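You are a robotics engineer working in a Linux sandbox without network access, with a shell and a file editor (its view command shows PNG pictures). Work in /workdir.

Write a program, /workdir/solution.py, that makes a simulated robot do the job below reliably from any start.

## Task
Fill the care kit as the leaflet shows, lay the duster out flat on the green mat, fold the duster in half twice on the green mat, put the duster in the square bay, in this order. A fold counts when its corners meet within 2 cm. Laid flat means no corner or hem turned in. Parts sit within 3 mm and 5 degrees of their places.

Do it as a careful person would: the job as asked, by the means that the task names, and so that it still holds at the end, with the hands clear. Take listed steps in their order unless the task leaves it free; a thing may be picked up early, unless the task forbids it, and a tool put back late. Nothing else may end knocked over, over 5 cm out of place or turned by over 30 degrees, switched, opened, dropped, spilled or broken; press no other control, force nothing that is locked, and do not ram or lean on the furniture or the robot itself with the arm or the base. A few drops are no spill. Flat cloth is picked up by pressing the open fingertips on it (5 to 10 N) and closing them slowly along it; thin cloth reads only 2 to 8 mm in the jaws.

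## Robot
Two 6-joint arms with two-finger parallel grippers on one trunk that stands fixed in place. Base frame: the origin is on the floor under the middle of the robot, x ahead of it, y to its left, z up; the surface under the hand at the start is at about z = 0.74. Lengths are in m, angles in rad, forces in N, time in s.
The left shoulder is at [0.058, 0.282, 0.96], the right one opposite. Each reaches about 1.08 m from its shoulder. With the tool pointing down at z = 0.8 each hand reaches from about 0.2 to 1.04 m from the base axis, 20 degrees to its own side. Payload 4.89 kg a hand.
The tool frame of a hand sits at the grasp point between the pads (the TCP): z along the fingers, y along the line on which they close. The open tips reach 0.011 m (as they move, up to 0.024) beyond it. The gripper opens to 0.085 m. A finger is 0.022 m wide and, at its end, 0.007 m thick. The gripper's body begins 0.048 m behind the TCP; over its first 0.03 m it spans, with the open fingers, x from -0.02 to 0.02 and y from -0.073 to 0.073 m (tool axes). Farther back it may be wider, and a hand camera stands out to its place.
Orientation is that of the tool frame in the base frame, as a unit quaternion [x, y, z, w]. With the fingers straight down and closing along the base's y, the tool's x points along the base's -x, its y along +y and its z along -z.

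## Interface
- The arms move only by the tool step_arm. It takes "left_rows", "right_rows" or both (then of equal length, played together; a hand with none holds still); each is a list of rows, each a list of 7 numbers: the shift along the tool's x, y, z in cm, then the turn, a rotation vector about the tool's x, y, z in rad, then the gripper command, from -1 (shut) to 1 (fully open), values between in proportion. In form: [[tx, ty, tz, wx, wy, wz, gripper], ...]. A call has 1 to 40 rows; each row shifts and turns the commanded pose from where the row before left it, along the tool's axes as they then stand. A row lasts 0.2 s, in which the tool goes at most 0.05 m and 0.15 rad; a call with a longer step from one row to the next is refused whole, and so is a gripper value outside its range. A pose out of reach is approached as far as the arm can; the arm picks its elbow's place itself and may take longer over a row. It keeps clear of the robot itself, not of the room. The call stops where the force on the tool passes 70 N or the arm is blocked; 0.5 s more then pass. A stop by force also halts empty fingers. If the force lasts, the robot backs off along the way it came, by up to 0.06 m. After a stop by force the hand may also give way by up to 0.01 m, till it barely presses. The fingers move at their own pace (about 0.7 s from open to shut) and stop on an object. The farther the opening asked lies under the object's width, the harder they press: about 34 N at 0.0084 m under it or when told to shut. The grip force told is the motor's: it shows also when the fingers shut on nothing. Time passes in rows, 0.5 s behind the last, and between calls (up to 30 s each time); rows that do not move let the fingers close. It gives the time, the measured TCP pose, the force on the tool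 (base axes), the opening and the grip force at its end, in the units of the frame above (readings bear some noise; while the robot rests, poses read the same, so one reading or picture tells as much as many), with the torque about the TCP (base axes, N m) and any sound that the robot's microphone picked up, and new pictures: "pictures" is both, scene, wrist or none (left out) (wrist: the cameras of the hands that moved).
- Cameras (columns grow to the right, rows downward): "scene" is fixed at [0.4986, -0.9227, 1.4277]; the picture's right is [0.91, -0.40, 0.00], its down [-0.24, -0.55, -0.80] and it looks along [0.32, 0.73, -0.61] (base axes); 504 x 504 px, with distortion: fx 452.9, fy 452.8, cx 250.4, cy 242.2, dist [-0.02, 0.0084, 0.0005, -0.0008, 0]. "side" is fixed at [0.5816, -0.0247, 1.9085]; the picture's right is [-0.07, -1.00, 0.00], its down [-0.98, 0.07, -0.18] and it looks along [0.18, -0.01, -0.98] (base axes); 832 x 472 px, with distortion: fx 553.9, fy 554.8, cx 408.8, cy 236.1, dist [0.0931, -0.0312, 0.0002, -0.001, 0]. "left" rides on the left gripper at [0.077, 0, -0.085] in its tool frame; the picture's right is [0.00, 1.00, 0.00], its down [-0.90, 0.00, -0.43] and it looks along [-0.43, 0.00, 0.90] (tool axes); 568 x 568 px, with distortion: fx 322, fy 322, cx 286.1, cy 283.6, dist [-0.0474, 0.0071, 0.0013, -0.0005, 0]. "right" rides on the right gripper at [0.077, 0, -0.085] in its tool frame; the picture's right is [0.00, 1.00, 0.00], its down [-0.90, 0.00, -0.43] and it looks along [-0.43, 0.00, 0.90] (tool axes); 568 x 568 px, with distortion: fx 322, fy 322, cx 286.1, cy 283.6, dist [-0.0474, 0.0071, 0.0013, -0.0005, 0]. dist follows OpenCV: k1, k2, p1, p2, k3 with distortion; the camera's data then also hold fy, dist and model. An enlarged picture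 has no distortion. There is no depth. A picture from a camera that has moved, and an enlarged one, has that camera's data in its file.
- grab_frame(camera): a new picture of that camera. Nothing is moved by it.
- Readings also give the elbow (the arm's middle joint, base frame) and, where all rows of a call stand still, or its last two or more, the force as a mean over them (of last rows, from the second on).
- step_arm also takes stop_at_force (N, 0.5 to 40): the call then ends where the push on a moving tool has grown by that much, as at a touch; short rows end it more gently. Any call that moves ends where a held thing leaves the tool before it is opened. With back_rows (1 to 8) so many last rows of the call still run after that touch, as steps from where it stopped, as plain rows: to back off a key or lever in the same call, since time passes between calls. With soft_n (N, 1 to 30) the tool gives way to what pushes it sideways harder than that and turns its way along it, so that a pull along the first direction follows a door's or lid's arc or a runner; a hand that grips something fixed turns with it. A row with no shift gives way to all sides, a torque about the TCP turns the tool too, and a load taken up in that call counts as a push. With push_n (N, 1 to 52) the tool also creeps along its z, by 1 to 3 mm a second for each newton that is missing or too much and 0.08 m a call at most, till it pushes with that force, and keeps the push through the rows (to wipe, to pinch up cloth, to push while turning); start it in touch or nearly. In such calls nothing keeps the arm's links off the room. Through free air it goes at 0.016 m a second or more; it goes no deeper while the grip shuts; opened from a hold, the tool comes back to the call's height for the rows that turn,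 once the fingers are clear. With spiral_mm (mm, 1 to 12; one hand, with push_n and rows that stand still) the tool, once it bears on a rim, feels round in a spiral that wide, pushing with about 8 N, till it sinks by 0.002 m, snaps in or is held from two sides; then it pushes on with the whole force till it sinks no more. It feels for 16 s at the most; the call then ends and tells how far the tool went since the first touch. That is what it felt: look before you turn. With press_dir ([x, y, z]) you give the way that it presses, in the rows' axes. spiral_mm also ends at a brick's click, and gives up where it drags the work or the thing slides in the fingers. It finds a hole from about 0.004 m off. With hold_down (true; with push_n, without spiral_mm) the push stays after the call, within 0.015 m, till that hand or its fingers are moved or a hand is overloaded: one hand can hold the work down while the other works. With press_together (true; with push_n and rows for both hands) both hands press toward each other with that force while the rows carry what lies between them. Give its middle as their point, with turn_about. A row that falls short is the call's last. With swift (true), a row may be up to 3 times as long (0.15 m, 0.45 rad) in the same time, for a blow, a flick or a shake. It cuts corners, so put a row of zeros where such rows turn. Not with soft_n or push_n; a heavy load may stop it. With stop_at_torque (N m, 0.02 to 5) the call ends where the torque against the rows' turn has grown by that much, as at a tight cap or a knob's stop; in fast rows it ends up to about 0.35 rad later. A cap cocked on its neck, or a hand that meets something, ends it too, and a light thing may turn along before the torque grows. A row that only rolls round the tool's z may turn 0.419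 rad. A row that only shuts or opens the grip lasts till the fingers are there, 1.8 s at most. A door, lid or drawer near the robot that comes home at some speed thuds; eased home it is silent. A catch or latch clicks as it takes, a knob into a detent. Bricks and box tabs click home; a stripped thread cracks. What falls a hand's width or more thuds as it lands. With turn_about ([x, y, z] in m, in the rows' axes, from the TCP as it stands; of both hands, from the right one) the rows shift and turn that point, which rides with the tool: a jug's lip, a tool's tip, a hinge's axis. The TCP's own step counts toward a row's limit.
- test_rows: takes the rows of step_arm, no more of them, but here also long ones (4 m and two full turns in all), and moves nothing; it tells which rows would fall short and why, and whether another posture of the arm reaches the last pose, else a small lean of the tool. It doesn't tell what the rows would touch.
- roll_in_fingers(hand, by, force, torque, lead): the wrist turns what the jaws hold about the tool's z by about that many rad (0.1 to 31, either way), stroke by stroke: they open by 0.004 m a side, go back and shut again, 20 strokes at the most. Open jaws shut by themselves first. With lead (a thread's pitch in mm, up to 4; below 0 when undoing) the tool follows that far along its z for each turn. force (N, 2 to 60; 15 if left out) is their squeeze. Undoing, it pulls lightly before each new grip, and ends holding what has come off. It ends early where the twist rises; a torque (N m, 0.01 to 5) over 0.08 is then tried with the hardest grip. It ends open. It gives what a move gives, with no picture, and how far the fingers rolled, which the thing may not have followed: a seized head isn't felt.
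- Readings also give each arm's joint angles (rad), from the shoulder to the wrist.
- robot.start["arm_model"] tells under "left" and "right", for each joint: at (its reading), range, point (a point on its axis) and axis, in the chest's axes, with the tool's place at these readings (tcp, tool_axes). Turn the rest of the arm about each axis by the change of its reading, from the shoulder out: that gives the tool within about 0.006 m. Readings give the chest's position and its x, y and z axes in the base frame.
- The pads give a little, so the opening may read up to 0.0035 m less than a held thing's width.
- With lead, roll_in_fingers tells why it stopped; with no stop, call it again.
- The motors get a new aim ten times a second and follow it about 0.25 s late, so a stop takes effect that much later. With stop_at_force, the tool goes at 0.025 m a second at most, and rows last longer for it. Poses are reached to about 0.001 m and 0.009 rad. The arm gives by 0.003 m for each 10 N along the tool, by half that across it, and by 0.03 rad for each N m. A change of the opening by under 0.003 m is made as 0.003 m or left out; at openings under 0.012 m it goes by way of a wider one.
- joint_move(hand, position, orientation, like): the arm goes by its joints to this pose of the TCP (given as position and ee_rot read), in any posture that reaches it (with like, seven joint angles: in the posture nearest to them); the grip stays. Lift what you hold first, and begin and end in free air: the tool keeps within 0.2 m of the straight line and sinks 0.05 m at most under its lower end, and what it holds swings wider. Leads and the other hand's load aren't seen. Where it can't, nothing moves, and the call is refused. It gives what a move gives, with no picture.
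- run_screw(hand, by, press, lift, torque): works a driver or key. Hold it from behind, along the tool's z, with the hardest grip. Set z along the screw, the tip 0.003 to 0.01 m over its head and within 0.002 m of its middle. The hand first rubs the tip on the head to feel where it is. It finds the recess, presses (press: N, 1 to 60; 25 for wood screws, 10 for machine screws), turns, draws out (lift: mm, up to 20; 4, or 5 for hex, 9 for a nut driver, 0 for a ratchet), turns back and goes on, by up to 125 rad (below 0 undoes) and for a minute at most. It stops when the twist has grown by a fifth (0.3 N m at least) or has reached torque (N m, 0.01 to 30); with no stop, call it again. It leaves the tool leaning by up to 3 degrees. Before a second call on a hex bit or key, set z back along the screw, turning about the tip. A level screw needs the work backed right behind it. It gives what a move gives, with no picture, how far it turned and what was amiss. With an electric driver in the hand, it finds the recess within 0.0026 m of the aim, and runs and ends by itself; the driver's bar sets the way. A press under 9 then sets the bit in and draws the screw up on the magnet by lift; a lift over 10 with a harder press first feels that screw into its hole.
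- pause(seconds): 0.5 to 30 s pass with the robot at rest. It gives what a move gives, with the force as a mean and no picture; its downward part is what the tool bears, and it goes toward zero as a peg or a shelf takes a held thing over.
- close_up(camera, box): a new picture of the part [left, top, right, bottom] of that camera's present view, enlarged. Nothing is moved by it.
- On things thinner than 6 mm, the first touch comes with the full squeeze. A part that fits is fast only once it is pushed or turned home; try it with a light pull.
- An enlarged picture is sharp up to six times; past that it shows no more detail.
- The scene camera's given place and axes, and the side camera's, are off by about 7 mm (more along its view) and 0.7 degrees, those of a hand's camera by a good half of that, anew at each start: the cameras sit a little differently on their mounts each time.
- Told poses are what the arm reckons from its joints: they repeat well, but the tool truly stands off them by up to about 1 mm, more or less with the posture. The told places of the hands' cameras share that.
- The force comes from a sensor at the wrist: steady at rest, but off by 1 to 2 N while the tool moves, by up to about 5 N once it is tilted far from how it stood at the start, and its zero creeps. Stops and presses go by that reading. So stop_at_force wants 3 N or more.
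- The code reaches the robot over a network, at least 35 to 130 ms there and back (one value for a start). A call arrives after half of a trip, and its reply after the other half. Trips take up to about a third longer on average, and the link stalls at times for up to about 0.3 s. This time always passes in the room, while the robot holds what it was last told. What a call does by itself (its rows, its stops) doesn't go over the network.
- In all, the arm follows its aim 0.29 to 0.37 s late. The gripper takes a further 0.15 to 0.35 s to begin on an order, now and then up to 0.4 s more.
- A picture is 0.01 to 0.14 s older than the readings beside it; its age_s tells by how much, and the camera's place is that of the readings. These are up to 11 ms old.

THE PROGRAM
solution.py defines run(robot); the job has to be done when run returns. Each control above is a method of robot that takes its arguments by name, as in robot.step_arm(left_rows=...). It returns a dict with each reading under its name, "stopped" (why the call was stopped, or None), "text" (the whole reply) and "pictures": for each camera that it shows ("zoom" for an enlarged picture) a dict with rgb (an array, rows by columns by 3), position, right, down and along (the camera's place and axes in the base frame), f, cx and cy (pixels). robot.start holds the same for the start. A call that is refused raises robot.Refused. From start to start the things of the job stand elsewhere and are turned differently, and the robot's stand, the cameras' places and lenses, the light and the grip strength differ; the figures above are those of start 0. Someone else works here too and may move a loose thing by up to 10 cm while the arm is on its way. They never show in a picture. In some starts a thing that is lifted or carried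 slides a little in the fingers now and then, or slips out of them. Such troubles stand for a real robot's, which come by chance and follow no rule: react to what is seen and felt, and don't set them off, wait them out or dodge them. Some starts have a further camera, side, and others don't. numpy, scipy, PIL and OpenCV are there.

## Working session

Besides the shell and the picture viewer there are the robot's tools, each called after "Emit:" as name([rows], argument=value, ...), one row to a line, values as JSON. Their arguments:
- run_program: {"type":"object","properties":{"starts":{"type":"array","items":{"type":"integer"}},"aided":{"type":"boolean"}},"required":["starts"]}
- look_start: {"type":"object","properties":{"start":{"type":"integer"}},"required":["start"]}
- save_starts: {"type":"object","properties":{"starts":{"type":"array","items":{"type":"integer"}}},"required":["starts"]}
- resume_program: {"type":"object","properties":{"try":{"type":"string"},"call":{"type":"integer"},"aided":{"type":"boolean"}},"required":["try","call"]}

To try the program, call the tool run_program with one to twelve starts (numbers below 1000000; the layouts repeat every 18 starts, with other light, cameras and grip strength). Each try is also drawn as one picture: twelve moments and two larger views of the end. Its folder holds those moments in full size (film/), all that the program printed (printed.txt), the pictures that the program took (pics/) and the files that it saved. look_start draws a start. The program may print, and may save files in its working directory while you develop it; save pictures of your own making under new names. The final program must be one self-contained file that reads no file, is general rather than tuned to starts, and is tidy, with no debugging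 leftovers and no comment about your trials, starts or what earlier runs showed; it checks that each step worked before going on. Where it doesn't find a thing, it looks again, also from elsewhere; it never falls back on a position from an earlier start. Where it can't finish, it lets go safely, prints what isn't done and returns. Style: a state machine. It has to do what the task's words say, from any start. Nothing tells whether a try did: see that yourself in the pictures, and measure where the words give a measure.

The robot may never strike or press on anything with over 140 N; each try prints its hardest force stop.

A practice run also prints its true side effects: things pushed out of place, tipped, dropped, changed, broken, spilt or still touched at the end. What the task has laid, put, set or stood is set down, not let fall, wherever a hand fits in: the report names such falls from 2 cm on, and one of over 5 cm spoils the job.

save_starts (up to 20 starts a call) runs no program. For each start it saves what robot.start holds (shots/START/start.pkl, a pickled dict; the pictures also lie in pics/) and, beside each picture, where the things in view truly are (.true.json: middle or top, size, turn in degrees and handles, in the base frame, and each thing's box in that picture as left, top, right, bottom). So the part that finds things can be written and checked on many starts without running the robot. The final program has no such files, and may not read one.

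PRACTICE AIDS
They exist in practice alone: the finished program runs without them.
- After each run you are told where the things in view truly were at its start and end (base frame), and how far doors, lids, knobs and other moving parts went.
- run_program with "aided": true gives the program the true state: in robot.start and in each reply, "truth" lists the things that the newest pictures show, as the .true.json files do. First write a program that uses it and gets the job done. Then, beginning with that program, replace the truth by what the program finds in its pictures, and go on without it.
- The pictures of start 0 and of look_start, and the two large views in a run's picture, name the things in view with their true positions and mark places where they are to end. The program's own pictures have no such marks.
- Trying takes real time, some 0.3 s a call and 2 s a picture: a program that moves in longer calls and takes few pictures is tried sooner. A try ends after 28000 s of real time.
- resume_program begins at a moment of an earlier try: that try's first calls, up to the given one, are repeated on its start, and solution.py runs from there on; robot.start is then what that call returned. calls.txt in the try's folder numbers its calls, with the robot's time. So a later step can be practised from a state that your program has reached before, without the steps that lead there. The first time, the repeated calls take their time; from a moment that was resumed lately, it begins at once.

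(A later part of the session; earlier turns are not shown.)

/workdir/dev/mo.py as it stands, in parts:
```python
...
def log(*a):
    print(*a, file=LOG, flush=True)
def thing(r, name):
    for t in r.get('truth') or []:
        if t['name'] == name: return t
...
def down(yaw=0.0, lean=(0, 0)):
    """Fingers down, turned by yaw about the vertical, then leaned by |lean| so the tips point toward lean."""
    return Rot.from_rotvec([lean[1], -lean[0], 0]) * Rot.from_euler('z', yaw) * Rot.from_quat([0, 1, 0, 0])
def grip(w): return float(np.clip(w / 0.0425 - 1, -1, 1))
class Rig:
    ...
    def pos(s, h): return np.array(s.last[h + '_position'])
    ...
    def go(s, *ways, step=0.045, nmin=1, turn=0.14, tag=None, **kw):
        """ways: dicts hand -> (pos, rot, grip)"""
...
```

View /workdir/dev/m.png

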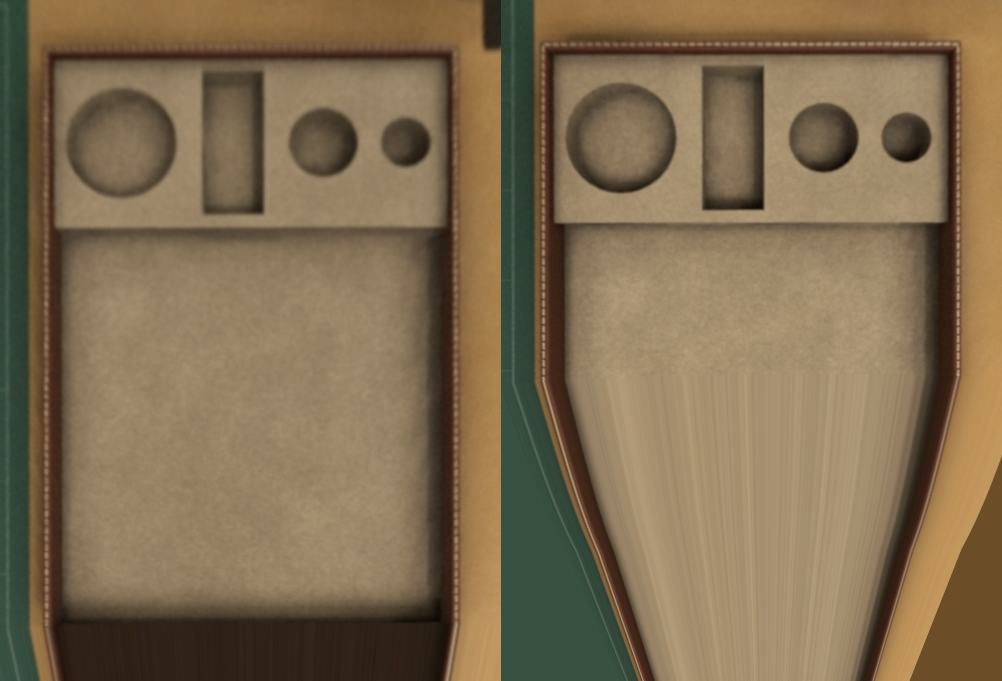

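```bash
cd /workdir; ls; ls runs | head -80; cat src/a_head.py; cat src/b_view.py
```

```text
dev
pics
runs
shots
solution.py
src
start0
002_start0
003_start0
004_start0
005_start1
005_start12
005_start17
005_start2
005_start3
005_start9
006_start1
007_start1
008_start1
009_start1
010_start0
010_start11
010_start12
010_start17
010_start3
010_start4
010_start7
010_start8
011_start1
"""Fills the leather care kit, then spreads, folds and packs the duster.

The job is a state machine (see Job.run). Every state looks before it acts, checks its own
result and names the state that follows. All places come from the hand cameras, which are
first calibrated on the edges of the green mat.
"""
import cv2
import numpy as np
from scipy import ndimage
from scipy.optimize import least_squares
from scipy.spatial.transform import Rotation as Rot

HANDS = ("left", "right")
SIDE = {"left": 1.0, "right": -1.0}
UP = np.array([0.0, 0.0, 1.0])

BENCH_Z = 0.74
MAT_SIDE = 0.38
DUSTER_SIDE = 0.30


# ---------------------------------------------------------------- geometry

def unit(v):
    v = np.asarray(v, float)
    return v / (np.linalg.norm(v, axis=-1, keepdims=True) + 1e-12)


def norm(v):
    return np.linalg.norm(v, axis=-1)


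def heading(angle):
    return np.array([np.cos(angle), np.sin(angle)])


def bearing(v):
    return float(np.arctan2(v[1], v[0]))


def across(v):
    """The plane vector v turned a quarter turn to the left."""
    v = np.asarray(v, float)
    return np.stack([-v[..., 1], v[..., 0]], -1)


def wrap(angle, period=2 * np.pi):
    return (angle + period / 2) % period - period / 2


def lifted(xy, height=0.0):
    """Plane points as space points, so high over the bench."""
    xy = np.asarray(xy, float)[..., :2]
    return np.concatenate([xy, np.full(xy.shape[:-1] + (1,), BENCH_Z + height)], -1)


def placed(local, pose):
    """Points given in a thing's own plane frame, for the thing at pose (x, y, yaw)."""
    local = np.asarray(local, float)
    ahead = heading(pose[2])
    return np.asarray(pose[:2]) + local[..., :1] * ahead + local[..., 1:2] * across(ahead)


def box_outline(half_x, half_y, count, trim=0.0):
    """Points on a centred rectangle, and their outward normals."""
    run = np.linspace(-1, 1, count)[:, None]
    points, normals = [], []
    for normal, out, along in (((1, 0), half_x, half_y), ((-1, 0), half_x, half_y),
                               ((0, 1), half_y, half_x), ((0, -1), half_y, half_x)):
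        points.append(np.multiply(normal, out) + run * across(normal) * (along - trim))
        normals.append(np.tile(normal, (count, 1)))
    return np.concatenate(points), np.concatenate(normals).astype(float)


def ring(count):
    angles = np.arange(count) * 2 * np.pi / count
    return np.stack([np.cos(angles), np.sin(angles)], -1)


def gap_to_segment(point, a, b):
    share = np.clip(np.sum((point - a) * (b - a), -1) / (np.sum((b - a) ** 2) + 1e-12), 0, 1)
    return norm(point - a - np.multiply.outer(share, b - a))


class Trouble(Exception):
    """A step cannot be done."""


# ---------------------------------------------------------------- pictures

class View:
    """A picture with its camera. mount corrects the told place: shift and turn, camera axes."""

    def __init__(self, picture, on_hand=True, mount=None):
        self.rgb = np.asarray(picture["rgb"], np.float32)
        self.told_place = np.asarray(picture["position"], float)
        self.told_axes = np.column_stack([picture[k] for k in ("right", "down", "along")])
        self.focal = np.array([picture["f"], picture.get("fy", picture["f"])], float)
        self.centre = np.array([picture["cx"], picture["cy"]], float)
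        self.dist = np.asarray(picture.get("dist", np.zeros(5)), float)
        self.on_hand = on_hand
        self.set_mount(np.zeros(6) if mount is None else mount)

    def set_mount(self, mount):
        self.place = self.told_place + self.told_axes @ mount[:3]
        self.axes = self.told_axes @ Rot.from_rotvec(mount[3:]).as_matrix()

    def _slopes(self, points):
        local = (np.asarray(points, float) - self.place) @ self.axes
        return local[..., :2] / np.maximum(local[..., 2:], 1e-3)

    def pixels(self, points):
        slopes = np.clip(self._slopes(points), -2, 2)
        x, y = slopes[..., 0], slopes[..., 1]
        k1, k2, p1, p2, k3 = self.dist
        r2 = x * x + y * y
        k = 1 + r2 * (k1 + r2 * (k2 + r2 * k3))
        bent = np.stack([x * k + 2 * p1 * x * y + p2 * (r2 + 2 * x * x),
                         y * k + p1 * (r2 + 2 * y * y) + 2 * p2 * x * y], -1)
        return bent * self.focal + self.centre

    def sees(self, points):
        """Which points lie in the picture and clear of the hand's own open fingers."""
        uv, slopes = self.pixels(points), self._slopes(points)
        rows, columns = self.rgb.shape[:2]
        seen = (uv > 1).all(-1) & (uv < (columns - 2, rows - 2)).all(-1)
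        seen &= (np.abs(slopes) < 1.5).all(-1)
        if self.on_hand:
            seen &= (slopes[..., 1] < 0.11) | (np.abs(slopes[..., 0]) < 0.27) & (slopes[..., 1] < 0.55)
        return seen

    def at(self, uv, image=None):
        """Interpolated picture values at these pixels."""
        image = self.rgb if image is None else image
        flat = np.asarray(uv, np.float32).reshape(-1, 2)
        padded = np.pad(flat, ((0, -len(flat) % 1024), (0, 0))).reshape(-1, 1024, 2)
        values = cv2.remap(image, padded, None, cv2.INTER_LINEAR, borderMode=cv2.BORDER_REPLICATE)
        return values.reshape(-1, *image.shape[2:])[:len(flat)].reshape(uv.shape[:-1] + image.shape[2:])

    def colours(self, points):
        return self.at(self.pixels(points))

    def onto(self, uv, z):
        """Where the rays through these pixels meet the level z."""
        slopes = cv2.undistortPoints(((uv - self.centre) / self.focal).reshape(-1, 1, 2),
                                     np.eye(3), self.dist).reshape(-1, 2)
        rays = np.column_stack([slopes, np.ones(len(slopes))]) @ self.axes.T
        return self.place[:2] + rays[:, :2] * ((z - self.place[2]) / rays[:, 2])[:, None]


class Plan:
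    """A patch of the bench seen from straight above: rows run along x, columns along y."""

    def __init__(self, centre, half_x, half_y, cell):
        self.cell = cell
        self.origin = np.asarray(centre[:2], float) - (half_x, half_y)
        shape = int(2 * half_x / cell) + 1, int(2 * half_y / cell) + 1
        self.xy = self.origin + cell * np.moveaxis(np.indices(shape), 0, -1)

    def draw(self, view, height=0.0):
        points = lifted(self.xy, height)
        return view.colours(points), view.sees(points)

    def cells(self, xy):
        index = np.rint((np.asarray(xy) - self.origin) / self.cell).astype(int)
        index = np.clip(index, 0, np.subtract(self.xy.shape[:2], 1))
        return index[..., 0], index[..., 1]

    def outline(self, mask):
        """The outer border of the mask's largest piece, anticlockwise as seen from above."""
        borders, _ = cv2.findContours(mask.astype(np.uint8), cv2.RETR_EXTERNAL, cv2.CHAIN_APPROX_NONE)
        border = self.origin + self.cell * max(borders, key=cv2.contourArea)[:, 0, ::-1]
        return border if cv2.contourArea(border.astype(np.float32), True) > 0 else border[::-1]


def tones(rgb):
    """Log colour: red over green, blue over green, and brightness."""
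    logs = np.log(rgb + 4.0)
    return np.stack([logs[..., 0] - logs[..., 1], logs[..., 2] - logs[..., 1], logs[..., 1]], -1)


def is_green(rgb):
    tone = tones(rgb)
    return (tone[..., 0] < -0.22) & (tone[..., 1] < 0.12) & (rgb[..., 1] > 25)


def is_wood(rgb):
    tone = tones(rgb)
    return ((tone[..., 0] > 0.1) & (tone[..., 0] < 0.48) & (tone[..., 1] < -0.28)
            & (tone[..., 1] > -0.85) & (rgb[..., 0] > 70))


def largest(mask):
    labels, count = ndimage.label(mask)
    if not count:
        return mask
    return labels == 1 + np.argmax(np.bincount(labels.ravel())[1:])


def disc(radius):
    return cv2.getStructuringElement(cv2.MORPH_ELLIPSE, (2 * radius + 1, 2 * radius + 1))


def morph(mask, operation, radius):
    return cv2.morphologyEx(mask.astype(np.uint8), operation, disc(radius)) > 0


def find_steps(view, points, normals, reach, strength):
    """Looks for an edge across each point, within reach along its normal.

    strength maps the colour change outward to a score. Gives the edge pixels and their scores.
    """
    centre = view.pixels(points)
    way = view.pixels(points + 0.001 * normals) - centre
    span = int(np.ceil(reach * 1000 * np.median(norm(way)) * 2)) + 4
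    offsets = np.arange(-span, span + 1) / 2
    uv = centre[:, None] + unit(way)[:, None] * offsets[:, None]
    profile = view.at(uv[:, :, None] + unit(across(way))[:, None, None] * np.arange(-2, 3)[:, None]).mean(2)
    score = strength(ndimage.gaussian_filter1d(profile, 2.0, axis=1, order=1, mode="nearest"))
    peak = 1 + np.argmax(score[:, 1:-1], axis=1)
    rows = np.arange(len(points))
    before, top, after = (score[rows, peak + k] for k in (-1, 0, 1))
    shift = np.clip(0.5 * (before - after) / np.minimum(before - 2 * top + after, -1e-6), -1, 1)
    edge = centre + unit(way) * (offsets[peak] + shift / 2)[:, None]
    return edge, np.where(view.sees(points) & (top >= before) & (top >= after), top, 0.0)


# ---------------------------------------------------------------- the mat

def spot_mat(views):
    """Rough pose of the green mat from any pictures, or None."""
    plan = Plan((0.8, 0.0), 0.45, 0.8, 0.005)
    votes = np.zeros(plan.xy.shape[:2], np.float32)
    for view in views:
        rgb, seen = plan.draw(view)
        votes += seen * (is_green(rgb) * 1.0 - is_wood(rgb))
    size = int(MAT_SIDE / plan.cell)
    best, pose = 0.25 * size * size, None
    for yaw in np.radians(np.arange(-44, 45, 2)):
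        stencil = np.zeros((2 * size + 1, 2 * size + 1), np.float32)
        cv2.fillConvexPoly(stencil, cv2.boxPoints(((size, size), (size, size), -np.degrees(yaw))).round().astype(int), 1)
        score = cv2.filter2D(votes, -1, stencil * size * size / stencil.sum(), borderType=cv2.BORDER_CONSTANT)
        if score.max() > best:
            best = score.max()
            pose = np.append(plan.xy[np.unravel_index(score.argmax(), score.shape)], yaw)
    return pose


def fit_mat(views, pose, mount=None):
    """Fits the mat's edges. Without a given mount, the camera's mount is fitted too.

    Gives (mat pose, mount), or None where too little of the edges is found.
    """
    local, local_normals = box_outline(MAT_SIDE / 2, MAT_SIDE / 2, 70, trim=0.004)
    free = mount is None
    state = np.concatenate([pose, [0.0], np.zeros(6) if free else mount])
    anchor = state[3:].copy()
    give = np.array([0.0005] + [0.004] * 3 + [0.008] * 3) * (1 if free else 1e-3)
    for reach in (0.025, 0.005, 0.003):
        found = []
        for view in views:
            view.set_mount(state[4:])
            points = lifted(placed(local, state[:3]))
            normals = np.pad(placed(local_normals, (0, 0, state[2])), ((0, 0), (0, 1)))
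            edge, score = find_steps(view, points, normals, reach, lambda d: d[..., 0] - d[..., 2])
            on_bench = lifted(view.onto(edge, BENCH_Z))
            good = ((score > 2) & is_green(view.colours(on_bench - 0.004 * normals))
                    & is_wood(view.colours(on_bench + 0.004 * normals)))
            if good.sum() > 10:
                found.append((view, edge[good], local_normals[good]))
        if not found or np.abs(np.concatenate([f[2] for f in found])).sum(0).min() < 20:
            return None

        def misses(s):
            out = [0.0005 * (s[3:] - anchor) / give]
            for view, edge, outward in found:
                view.set_mount(s[4:])
                offset = view.onto(edge, BENCH_Z) - s[:2]
                out.append(np.sum(offset * placed(outward, (0, 0, s[2])), -1) - MAT_SIDE / 2 - s[3])
            return np.concatenate(out)

        state = least_squares(misses, state, loss="soft_l1", f_scale=0.0005, x_scale=0.001, max_nfev=25).x
    if np.median(np.abs(misses(state))) > 0.001:
        return None
    return state[:3], state[4:]
```

```bash
cd /workdir; cat dev/mo.py; cat dev/lib.py; cat dev/mont.py; cat dev/t_tray.py; cat solution.py
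```

```text
import time, pickle, os, sys
import numpy as np, cv2
from scipy.spatial.transform import Rotation as Rot
T0 = time.time()
HANDS = ('left', 'right')
LOG = open('log.txt', 'w') if os.getcwd().startswith('/workdir/runs') else sys.stdout
def log(*a):
    print(*a, file=LOG, flush=True)
def thing(r, name):
    for t in r.get('truth') or []:
        if t['name'] == name: return t
def brief(r, tag=''):
    d = thing(r, 'duster')
    log(tag, 't=%.1f' % r['clock'], 'STOP' if r['stopped'] else '', *['%s%s F%s w%.1f' % (h[0], np.round(r[h + '_position'],3).tolist(), r[h + '_wrist_force'], 1000*r[h + '_gripper_width']) for h in HANDS], (d['own_corners'], d['lies_open'], d['top_z']) if d else '', 'real %.0f' % (time.time() - T0))
def down(yaw=0.0, lean=(0, 0)):
    """Fingers down, turned by yaw about the vertical, then leaned by |lean| so the tips point toward lean."""
    return Rot.from_rotvec([lean[1], -lean[0], 0]) * Rot.from_euler('z', yaw) * Rot.from_quat([0, 1, 0, 0])
def grip(w): return float(np.clip(w / 0.0425 - 1, -1, 1))
class Rig:
    def __init__(s, robot):
        s.r = robot; s.last = robot.start
        s.g = {h: (-1.0 if s.width(h) < 0.01 else grip(s.width(h))) for h in HANDS}
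    def pos(s, h): return np.array(s.last[h + '_position'])
    def rot(s, h): return Rot.from_quat(s.last[h + '_ee_rot'])
    def width(s, h): return s.last[h + '_gripper_width']
    def go(s, *ways, step=0.045, nmin=1, turn=0.14, tag=None, **kw):
        """ways: dicts hand -> (pos, rot, grip)"""
        hands = [h for h in HANDS if any(h in w for w in ways)]
        at = {h: (s.pos(h), s.rot(h)) for h in hands}; rows = {h: [] for h in hands}
        for w in ways:
            n = w.get('n', nmin); to = {}; g0 = dict(s.g)
            for h in hands:
                t = tuple(w.get(h, ())) + (None,) * 3
                to[h] = (at[h][0] if t[0] is None else np.array(t[0], float), at[h][1] if t[1] is None else t[1])
                if t[2] is not None: s.g[h] = t[2]
                n = max(n, int(np.ceil(np.linalg.norm(to[h][0] - at[h][0]) / w.get('step', step))), int(np.ceil((at[h][1].inv() * to[h][1]).magnitude() / turn)))
            for h in hands:
                dp = (to[h][0] - at[h][0]) / n; rv = (at[h][1].inv() * to[h][1]).as_rotvec() / n
                for i in range(n):
                    Rc = at[h][1] * Rot.from_rotvec(rv * i)
                    gg = g0[h] + (s.g[h] - g0[h]) * (i + 1) / n if w.get('ramp') else s.g[h]
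                    rows[h].append([*map(float, Rc.inv().apply(dp) * 100), *map(float, rv), float(np.clip(gg,-1,1))])
                at[h] = to[h]
        N = len(rows[hands[0]]); pics = kw.pop('pictures', None)
        for i in range(0, N, 40):
            k = dict(kw)
            if pics and i + 40 >= N: k['pictures'] = pics
            s.last = s.r.step_arm(**{h + '_rows': rows[h][i:i + 40] for h in hands}, **k)
            if s.last['stopped']: break
        if tag: brief(s.last, tag)
        if s.last['stopped'] and 'stop_at_force' not in kw: log('   STOPPED', s.last['stopped'])
        return s.last
    def pinch(s, T, op=0.04, push=6):
        """T: hand -> (xy, R)"""
        s.go({h: ([*T[h][0], 0.86], T[h][1], grip(op)) for h in T}, {h: ([*T[h][0], 0.769],) for h in T})
        s.go({h: ([*T[h][0], 0.765],) for h in T}, tag='near')
        s.go({**{h: (None, None, -1) for h in T}, 'n': 6, 'ramp': True}, {**{h: () for h in T}, 'n': 1}, push_n=push, tag='pinch')

def project(pic, P):
    P = np.asarray(P, float) - np.asarray(pic['position'])
    z = P @ np.asarray(pic['along']); x = P @ np.asarray(pic['right']) / z; y = P @ np.asarray(pic['down']) / z
    k1, k2, p1, p2, k3 = pic.get('dist', np.zeros(5)); r2 = x * x + y * y; k = 1 + r2 * (k1 + r2 * (k2 + r2 * k3))
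    return np.stack([pic['f'] * (x * k + 2 * p1 * x * y + p2 * (r2 + 2 * x * x)) + pic['cx'], pic.get('fy', pic['f']) * (y * k + p1 * (r2 + 2 * y * y) + 2 * p2 * x * y) + pic['cy']], -1)
def topview(pic, cx, cy, half=0.22, res=0.001, z=0.74):
    a = np.arange(half, -half, -res); X, Y = np.meshgrid(cx + a, cy + a, indexing='ij')
    uv = project(pic, np.stack([X, Y, np.full_like(X, z)], -1)).astype(np.float32)
    return cv2.remap(pic['rgb'], uv[..., 0], uv[..., 1], cv2.INTER_LINEAR)
NV=[0]
def look(g, c, tag):
    g.go({'right':([0.765,c-0.02,1.07],down(0),1),'left':([0.65,c+0.36,1.0],down(),1)})
    r=g.r.grab_frame(camera='right'); r2=dict(g.last); r2['truth']=r.get('truth'); brief(r2,tag)
    cv2.imwrite('v%02d_%s.png'%(NV[0],tag), topview(r['pictures']['right'],0.79,c)[:,:,::-1]); NV[0]+=1
    d=thing(r,'duster')
    return np.array(d['own_corners']) if d else None
def unit(v): v=np.array(v,float); return v/np.linalg.norm(v)
def yaw_for(closing, near=0.0):
    a=np.arctan2(closing[1],closing[0])-np.pi/2
    return near+(a-near+np.pi/2)%np.pi-np.pi/2
def wrench(g,h):
    R=g.rot(h).inv(); F=R.apply(g.last[h+'_wrist_force']); T=R.apply(g.last[h+'_ft_torque'])
    return T[0]+0.023*F[1]
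def pinch2(g,T,op=0.03,push=10,n=4,hover=0.80):
    """T: hand -> (xy of the tips, R)"""
    def at(h,z): return np.array([*T[h][0],0.74+z])-T[h][1].apply([0,0,0.0235])
    def low(h): return 0.011*abs(T[h][1].as_matrix()[2,0])
    g.go({h:(at(h,hover-0.765),T[h][1],grip(op)) for h in T},{h:(at(h,0.008+low(h)),) for h in T})
    g.go({h:(at(h,0.0035+low(h)),T[h][1]) for h in T})
    z={h:wrench(g,h) for h in T}
    kw=dict(push_n=push)
    h0=list(T)[0]
    if low(h0)>0.001: kw['press_dir']=T[h0][1].inv().apply([0,0,-1]).tolist()
    g.go({**{h:() for h in T},'n':2},**kw)
    for i in range(2):
        tq={h:wrench(g,h)-z[h] for h in T}; log('  tq',{h:round(v,2) for h,v in tq.items()})
        if max(map(abs,tq.values()))<0.09: break
        g.go({h:(None,g.rot(h)*Rot.from_euler('x',tq[h]/14)) for h in T},{**{h:() for h in T},'n':2},**kw)
    g.go({**{h:(None,None,-1) for h in T},'n':n,'ramp':True},{**{h:() for h in T},'n':1},tag='pinch',**kw)
    return all(g.width(h)>0.0008 for h in T)
import glob,os,pickle,json,time,sys
for _f in sorted(glob.glob('/workdir/src/[a-y]_*.py')): exec(compile(open(_f).read(),_f,'exec'))
np.set_printoptions(precision=4,suppress=True,linewidth=200)
def tile(ims,cols,out='/workdir/dev/m.png',H=None):
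    ims=[np.clip(i,0,255).astype(np.uint8) for i in ims]
    if H: ims=[cv2.resize(i,(int(i.shape[1]*H/i.shape[0]),H),interpolation=cv2.INTER_AREA) for i in ims]
    h=max(i.shape[0] for i in ims); ims=[np.pad(i,((0,h-i.shape[0]),(0,0),(0,0))) for i in ims]
    rows=[np.hstack(ims[i:i+cols]) for i in range(0,len(ims),cols)]
    W=max(r.shape[1] for r in rows)
    cv2.imwrite(out,np.vstack([np.pad(r,((0,0),(0,W-r.shape[1]),(0,0))) for r in rows])[:,:,::-1])
import sys, cv2, numpy as np, glob, os
# usage: mont.py out cols height files...
out, cols, H = sys.argv[1], int(sys.argv[2]), int(sys.argv[3])
ims=[]
for f in sys.argv[4:]:
    im=cv2.imread(f)
    if im is None: continue
    im=cv2.resize(im,(int(im.shape[1]*H/im.shape[0]),H),interpolation=cv2.INTER_AREA)
    lab=os.path.basename(f)[:-4]
    cv2.putText(im,lab,(4,14),0,0.45,(0,0,0),3); cv2.putText(im,lab,(4,14),0,0.45,(255,255,255),1)
    ims.append(im)
rows=[np.hstack(ims[i:i+cols]) for i in range(0,len(ims),cols)]
W=max(r.shape[1] for r in rows)
cv2.imwrite(out,np.vstack([np.pad(r,((0,0),(0,W-r.shape[1]),(0,0))) for r in rows]))
exec(open('/workdir/dev/lib.py').read())
M=pickle.load(open('/workdir/dev/mounts.pkl','rb'))
res=[]
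for d in sorted(glob.glob('/workdir/runs/010_*')):
    D=pickle.load(open(d+'/data.pkl','rb')); mat,mount=M[d,'r']; c=round(mat[1],2)-0.31
    V=[View(D[k]['pic'],mount=mount) for k in ('tray0','tray1','tray2')]
    out=[]
    for y,r in ((0.064,0.029),(-0.040,0.0185),(-0.082,0.0135)):
        s=np.array([0.885,c+y,0.76,r])
        for reach in (0.006,0.003,0.002):
            E=[]
            for v in V:
                n=np.pad(ring(48),((0,0),(0,1))); e,sc=find_steps(v,s[:3]+s[3]*n,n,reach,lambda d:d.sum(-1)); E.append(e[sc>2])
            s=least_squares(lambda s:np.concatenate([norm(v.onto(e,s[2])-s[:2])-s[3] for v,e in zip(V,E) if len(e)]),s,loss='soft_l1',f_scale=0.0003,x_scale=0.001).x
        out+=list(s-[0.78,c,0.74,0])
    s=np.array([0.885,c+0.006,0.76,0.0395,0.0175])
    for reach in (0.006,0.003,0.002):
        E=[]
        for v in V:
            p,n=box_outline(s[3],s[4],15,0.003); e,sc=find_steps(v,np.c_[p+s[:2],np.full(len(p),s[2])],np.pad(n,((0,0),(0,1))),reach,lambda d:d.sum(-1)); E.append((e[sc>2],n[sc>2]))
        s=least_squares(lambda s:np.concatenate([((v.onto(e,s[2])-s[:2])*n).sum(1)-np.abs(n)@s[3:] for v,(e,n) in zip(V,E)]),s,loss='soft_l1',f_scale=0.0003,x_scale=0.001).x
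    out+=list(s-[0.78,c,0.74,0,0]); res.append(out); print(np.round(np.array(out)*1000,1))
print(np.round(np.median(res,0)*1000,1))
P=Plan((0.78,c),0.17,0.125,0.0005)
tile([P.draw(V[2],0.022)[0][::-1,::-1],P.draw(V[0],0.02)[0][::-1,::-1]],2)
for d in sorted(glob.glob('/workdir/runs/010_*')):
    D=pickle.load(open(d+'/data.pkl','rb')); mat,mount=M[d,'l']
    s=d[-7:]
    for n,h,r in (('horsehair brush',0.032,0.008),('balm bottle',0.078,0.004),('balm bottle',0.055,0.015),('edge slicker',0.062,0.006),('wax tin',0.026,0.018),('wax tin',0.026,0.0255)):
        v=View(D[n]['pic'],mount=mount); t=[t for t in D[n]['truth'] if t['name']==n][0]
        bench=np.median(tones(v.rgb[is_wood(v.rgb)]),0)
        s+=' '+n[-5:]+str(np.round(np.median(tones(v.colours(lifted(t['centre'][:2]+r*ring(16),h))),0)-bench,2))
    print(s,np.round(bench,2))
import sys; sys.path.insert(0,'/workdir/dev')
from mo import *
def run(robot):
    g = Rig(robot); c=-0.01
    k=np.array(thing(robot.start,'duster')['own_corners'])
    ins=0.022
    pl=k[1,:2]+ins*unit([-1,-1]); pr=k[2,:2]+ins*unit([-1,1])
    g.go({'right':([*pr,0.9],down(-0.785,(0,0))),'left':([*pl,0.9],down(0.785,(0,0)))})
    if not pinch2(g,{'left':(pl,down(0.785)),'right':(pr,down(-0.785))}): return
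    yl,yr=c+0.125,c-0.125
    g.go({'right':([0.8,yr,0.92],),'left':([0.8,yl,0.92],)},{'right':([0.66,yr,1.06],),'left':([0.66,yl,1.06],)},tag='lift',step=0.03)
    g.go({'right':([0.66,yr-0.03,1.06],),'left':([0.66,yl+0.03,1.06],)},step=0.004,stop_at_force=3,tag='stretch')
    yl,yr=g.pos('left')[1]-0.002,g.pos('right')[1]+0.002
    g.go({'right':([0.63,yr,1.03],),'left':([0.63,yl,1.03],)},{'right':([0.89,yr,0.785],),'left':([0.89,yl,0.785],)},{'right':([0.915,yr,0.768],),'left':([0.915,yl,0.768],)},step=0.02,tag='lay',pictures='wrist')
    g.go({'right':(),'left':(),'n':2},push_n=6,tag='press')
    g.go({'right':(None,None,grip(0.035)),'left':(None,None,grip(0.035)),'n':2,'ramp':True},push_n=6,tag='open')
    g.go({'right':([0.915,yr,0.83],),'left':([0.915,yl,0.83],)},step=0.02)
    look(g,c,'second')
```

View /workdir/start0/pics/000_scene.png

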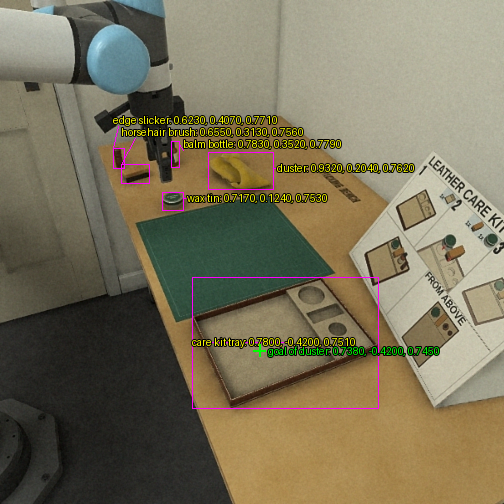

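```bash
cd /workdir; python dev/t_tray.py | tail -12; ls runs/010_start0 runs/010_start0/pics; cat shots/0/pics/*side*.true.json | head -c 3000
```

```text
[102.5  66.1  18.2  28.5 102.4 -38.   18.4  17.9 101.8 -79.7  20.1  12.6 107.    8.5  19.3  41.8  15.9]
[103.7  67.1  16.7  28.3 103.8 -36.5  16.7  17.7 103.8 -78.7  16.6  12.6 108.4   9.8  17.3  41.7  15.8]
[102.2  66.1  16.2  28.1 102.3 -37.1  16.5  17.5 102.8 -79.2  15.9  12.5 106.9   9.   17.1  41.4  15.7]
[102.6  65.7  16.8  28.1 102.6 -37.8  17.   17.6 102.7 -79.6  16.5  12.6 107.2   8.3  17.8  41.3  15.7]
_start0 brush[ 0.08 -0.06 -0.06] ottle[-0.2   0.4  -1.11] ottle[ 0.27 -0.21 -0.64] icker[ 0.32  0.15 -1.01] x tin[-1.11  0.1  -0.7 ] x tin[-0.22  0.39  0.12] [ 0.22 -0.52  4.93]
start11 brush[ 0.08 -0.05 -0.05] ottle[-0.21  0.42 -1.1 ] ottle[ 0.31 -0.29 -0.62] icker[ 0.32  0.17 -0.96] x tin[-1.12  0.09 -0.68] x tin[-0.22  0.37  0.14] [ 0.21 -0.43  4.8 ]
start12 brush[ 0.09 -0.06 -0.16] ottle[-0.2   0.4  -1.09] ottle[ 0.35 -0.45 -0.76] icker[ 0.33  0.16 -0.94] x tin[-1.12  0.09 -0.61] x tin[-0.27  0.36  0.04] [ 0.26 -0.48  4.91]
start17 brush[ 0.09 -0.06 -0.17] ottle[-0.21  0.41 -1.14] ottle[ 0.3  -0.32 -0.71] icker[ 0.36  0.15 -1.04] x tin[-1.14  0.1  -0.69] x tin[-0.23  0.38  0.17] [ 0.27 -0.5   4.74]
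_start3 brush[ 0.07 -0.04 -0.03] ottle[-0.2   0.39 -1.13] ottle[ 0.32 -0.32 -0.83] icker[ 0.33  0.14 -1.  ] x tin[-1.1   0.11 -0.61] x tin[-0.25  0.37  0.09] [ 0.27 -0.51  4.75]
_start4 brush[ 0.08 -0.05 -0.07] ottle[-0.2   0.41 -1.13] ottle[ 0.31 -0.41 -0.77] icker[ 0.35  0.14 -0.97] x tin[-1.18  0.08 -0.7 ] x tin[-0.23  0.38  0.08] [ 0.22 -0.45  4.84]
_start7 brush[ 0.09 -0.05 -0.19] ottle[-0.19  0.4  -1.06] ottle[ 0.3  -0.29 -0.67] icker[ 0.3   0.17 -0.9 ] x tin[-1.12  0.1  -0.59] x tin[-0.24  0.39  0.21] [ 0.25 -0.46  4.93]
_start8 brush[ 0.08 -0.06 -0.07] ottle[-0.23  0.4  -1.11] ottle[ 0.28 -0.36 -0.68] icker[ 0.35  0.13 -0.94] x tin[-1.17  0.1  -0.69] x tin[-0.26  0.37  0.14] [ 0.26 -0.49  4.66]
runs/010_start0:
calls.txt
data.pkl
film
film.png
log.txt
pics
printed.txt
solution.py

runs/010_start0/pics:
000_left.json
000_left.png
000_right.json
000_right.png
000_scene.json
000_scene.png
000_side.json
000_side.png
002_right.json
002_right.png
003_left.json
003_left.png
006_right.json
006_right.png
008_right.json
008_right.png
011_right.json
011_right.png
013_right.json
013_right.png
016_right.json
016_right.png
046_left.json
046_left.png
048_left.json
048_left.png
051_left.json
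051_left.png
081_left.json
081_left.png
083_left.json
083_left.png
085_left.json
085_left.png
088_left.json
088_left.png
090_left.json
090_left.png
092_left.json
092_left.png
{"time_s": 0.0, "things": [{"name": "wax tin", "centre": [0.717, 0.124, 0.753], "size": [0.055, 0.055, 0.026], "yaw": -7.0, "tilt": 0, "foot_top_z": [0.74, 0.766], "box": [317, 264, 346, 292]}, {"name": "horsehair brush", "centre": [0.655, 0.313, 0.756], "size": [0.032, 0.076, 0.032], "yaw": 100.0, "tilt": 0, "foot_top_z": [0.74, 0.772], "box": [226, 295, 252, 335]}, {"name": "balm bottle", "centre": [0.783, 0.352, 0.779], "size": [0.034, 0.034, 0.078], "yaw": 119.0, "tilt": 0, "foot_top_z": [0.74, 0.818], "box": [203, 243, 230, 263]}, {"name": "edge slicker", "centre": [0.623, 0.407, 0.771], "size": [0.024, 0.024, 0.062], "yaw": -7.0, "tilt": 0, "foot_top_z": [0.74, 0.802], "box": [176, 328, 200, 341]}, {"name": "duster", "centre": [0.932, 0.204, 0.762], "corners": [[0.94, 0.323, 0.745], [0.868, 0.265, 0.768], [0.92, 0.109, 0.756], [1.024, 0.117, 0.741]], "top_z": 0.82, "own_corners": [[0.94, 0.323, 0.745], [0.909, 0.206, 0.741], [1.024, 0.117, 0.741], [0.875, 0.274, 0.76]], "lies_open": 0.2, "box": [235, 139, 336, 210]}, {"name": "green mat", "top": [0.79, -0.11, 0.74], "size": [0.38, 0.38], "yaw": -90.0}, {"name": "square bay", "top": [0.738, -0.42, 0.745], "size": [0.2, 0.205], "yaw": -90.0}, {"name": "care kit tray", "centre": [0.78, -0.42, 0.751], "size": [0.21, 0.3, 0.022], "yaw": -90.0, "tilt": 0, "foot_top_z": [0.74, 0.762], "box": [530, 159, 652, 306]}]}
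```

View /workdir/dev/m.png

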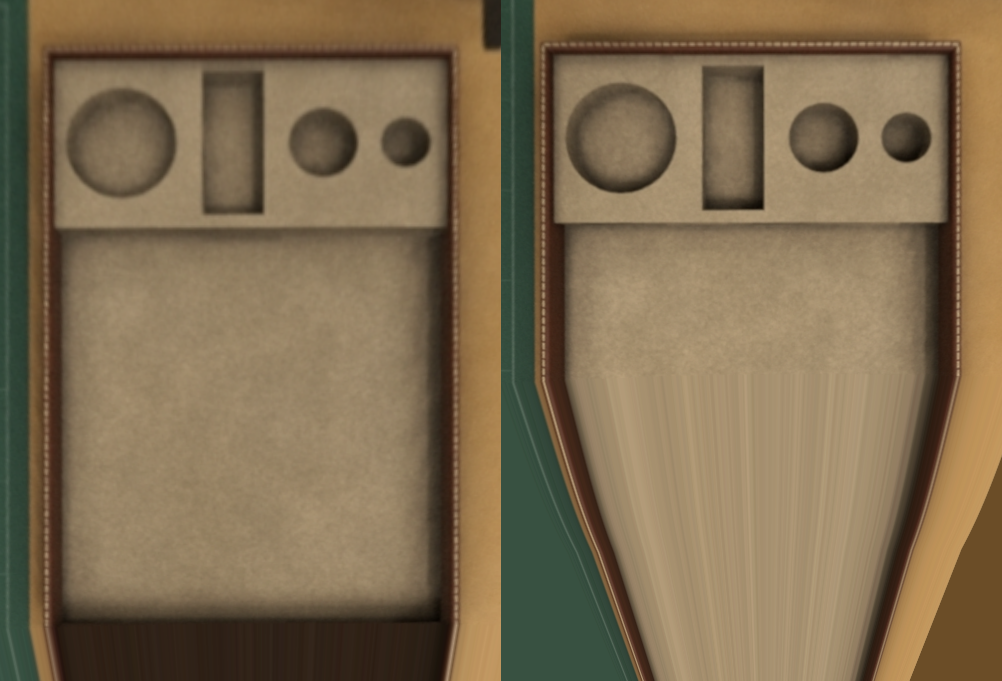

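```bash
cd /workdir; cat > solution.py <<'EOF'
import sys; sys.path.insert(0,'/workdir/dev')
from mo import *
K={'horsehair brush':(0.032,0.0385,(0.1072,0.0083),0.0),'wax tin':(0.055,0.0355,(0.1027,0.0657),np.pi/2),
   'edge slicker':(0.024,0.05,(0.1027,-0.0796),np.pi/2),'balm bottle':(0.034,0.05,(0.1027,-0.0378),np.pi/2)}
def run(robot):
    g = Rig(robot); var=int(os.getcwd().split('start')[-1])//18
    off=np.array([(0,0),(0.001,0.001),(-0.001,-0.001),(0.002,-0.002),(-0.003,0.001),(0,0.003)][var])
    T={t['name']:t for t in robot.start['truth']}
    c=T['green mat']['top'][1]; tray=np.array(T['care kit tray']['centre'][:2])
    st=np.array([0.70,c])
    g.go({'right':([0.7,c-0.35,0.95],)})
    for n,(w,h,pk,py) in K.items():
        p=np.array(T[n]['centre'][:2]); z=0.74+h
        yaw=(np.radians(T[n]['yaw'])+np.pi/2+np.pi/2)%np.pi-np.pi/2 if 'brush' in n else 0
        g.go({'left':([*p,0.92],down(yaw),grip(w+0.02))},{'left':([*p,z],)})
        g.go({'left':(None,None,grip(w-0.009))},tag='grasp '+n)
        g.go({'left':([*p,0.89],)},{'left':([*st,0.89],down(0))},{'left':([*st,z+0.004],)})
        g.go({'left':([*st,z-0.004],)},step=0.002,stop_at_force=3,tag='set')
        g.go({'left':(None,None,grip(w+0.02))},{'left':([*st,0.89],)},{'left':([0.7,c+0.3,0.92],)})
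        g.go({'right':([*st,0.89],down(py),grip(w+0.02))},{'right':([*st,z],)})
        r=g.go({'right':(None,None,grip(w-0.009))},tag='regrasp',pictures='wrist')
        log('   truth',thing(r,n))
        q=tray+pk+off
        r=g.go({'right':([*st,0.88],)},{'right':([*q,0.88],)},{'right':([*q,z+0.022],)},tag='over',pictures='wrist')
        r=g.go({'right':([*q,z],)},step=0.003,stop_at_force=4,tag='down')
        if g.pos('right')[2]>z+0.009:
            r=g.go({'right':(),'n':3},push_n=8,spiral_mm=5,tag='spiral'); log(r['text'][:400])
        r=g.go({'right':(None,None,grip(w+0.008))},{'right':(g.pos('right')+[0,0,0.07],)},pictures='wrist')
        log('   truth',thing(r,n),thing(r,'care kit tray'))
        g.go({'right':([0.75,c-0.35,0.92],)})
EOF
```

```text
(no output)
```

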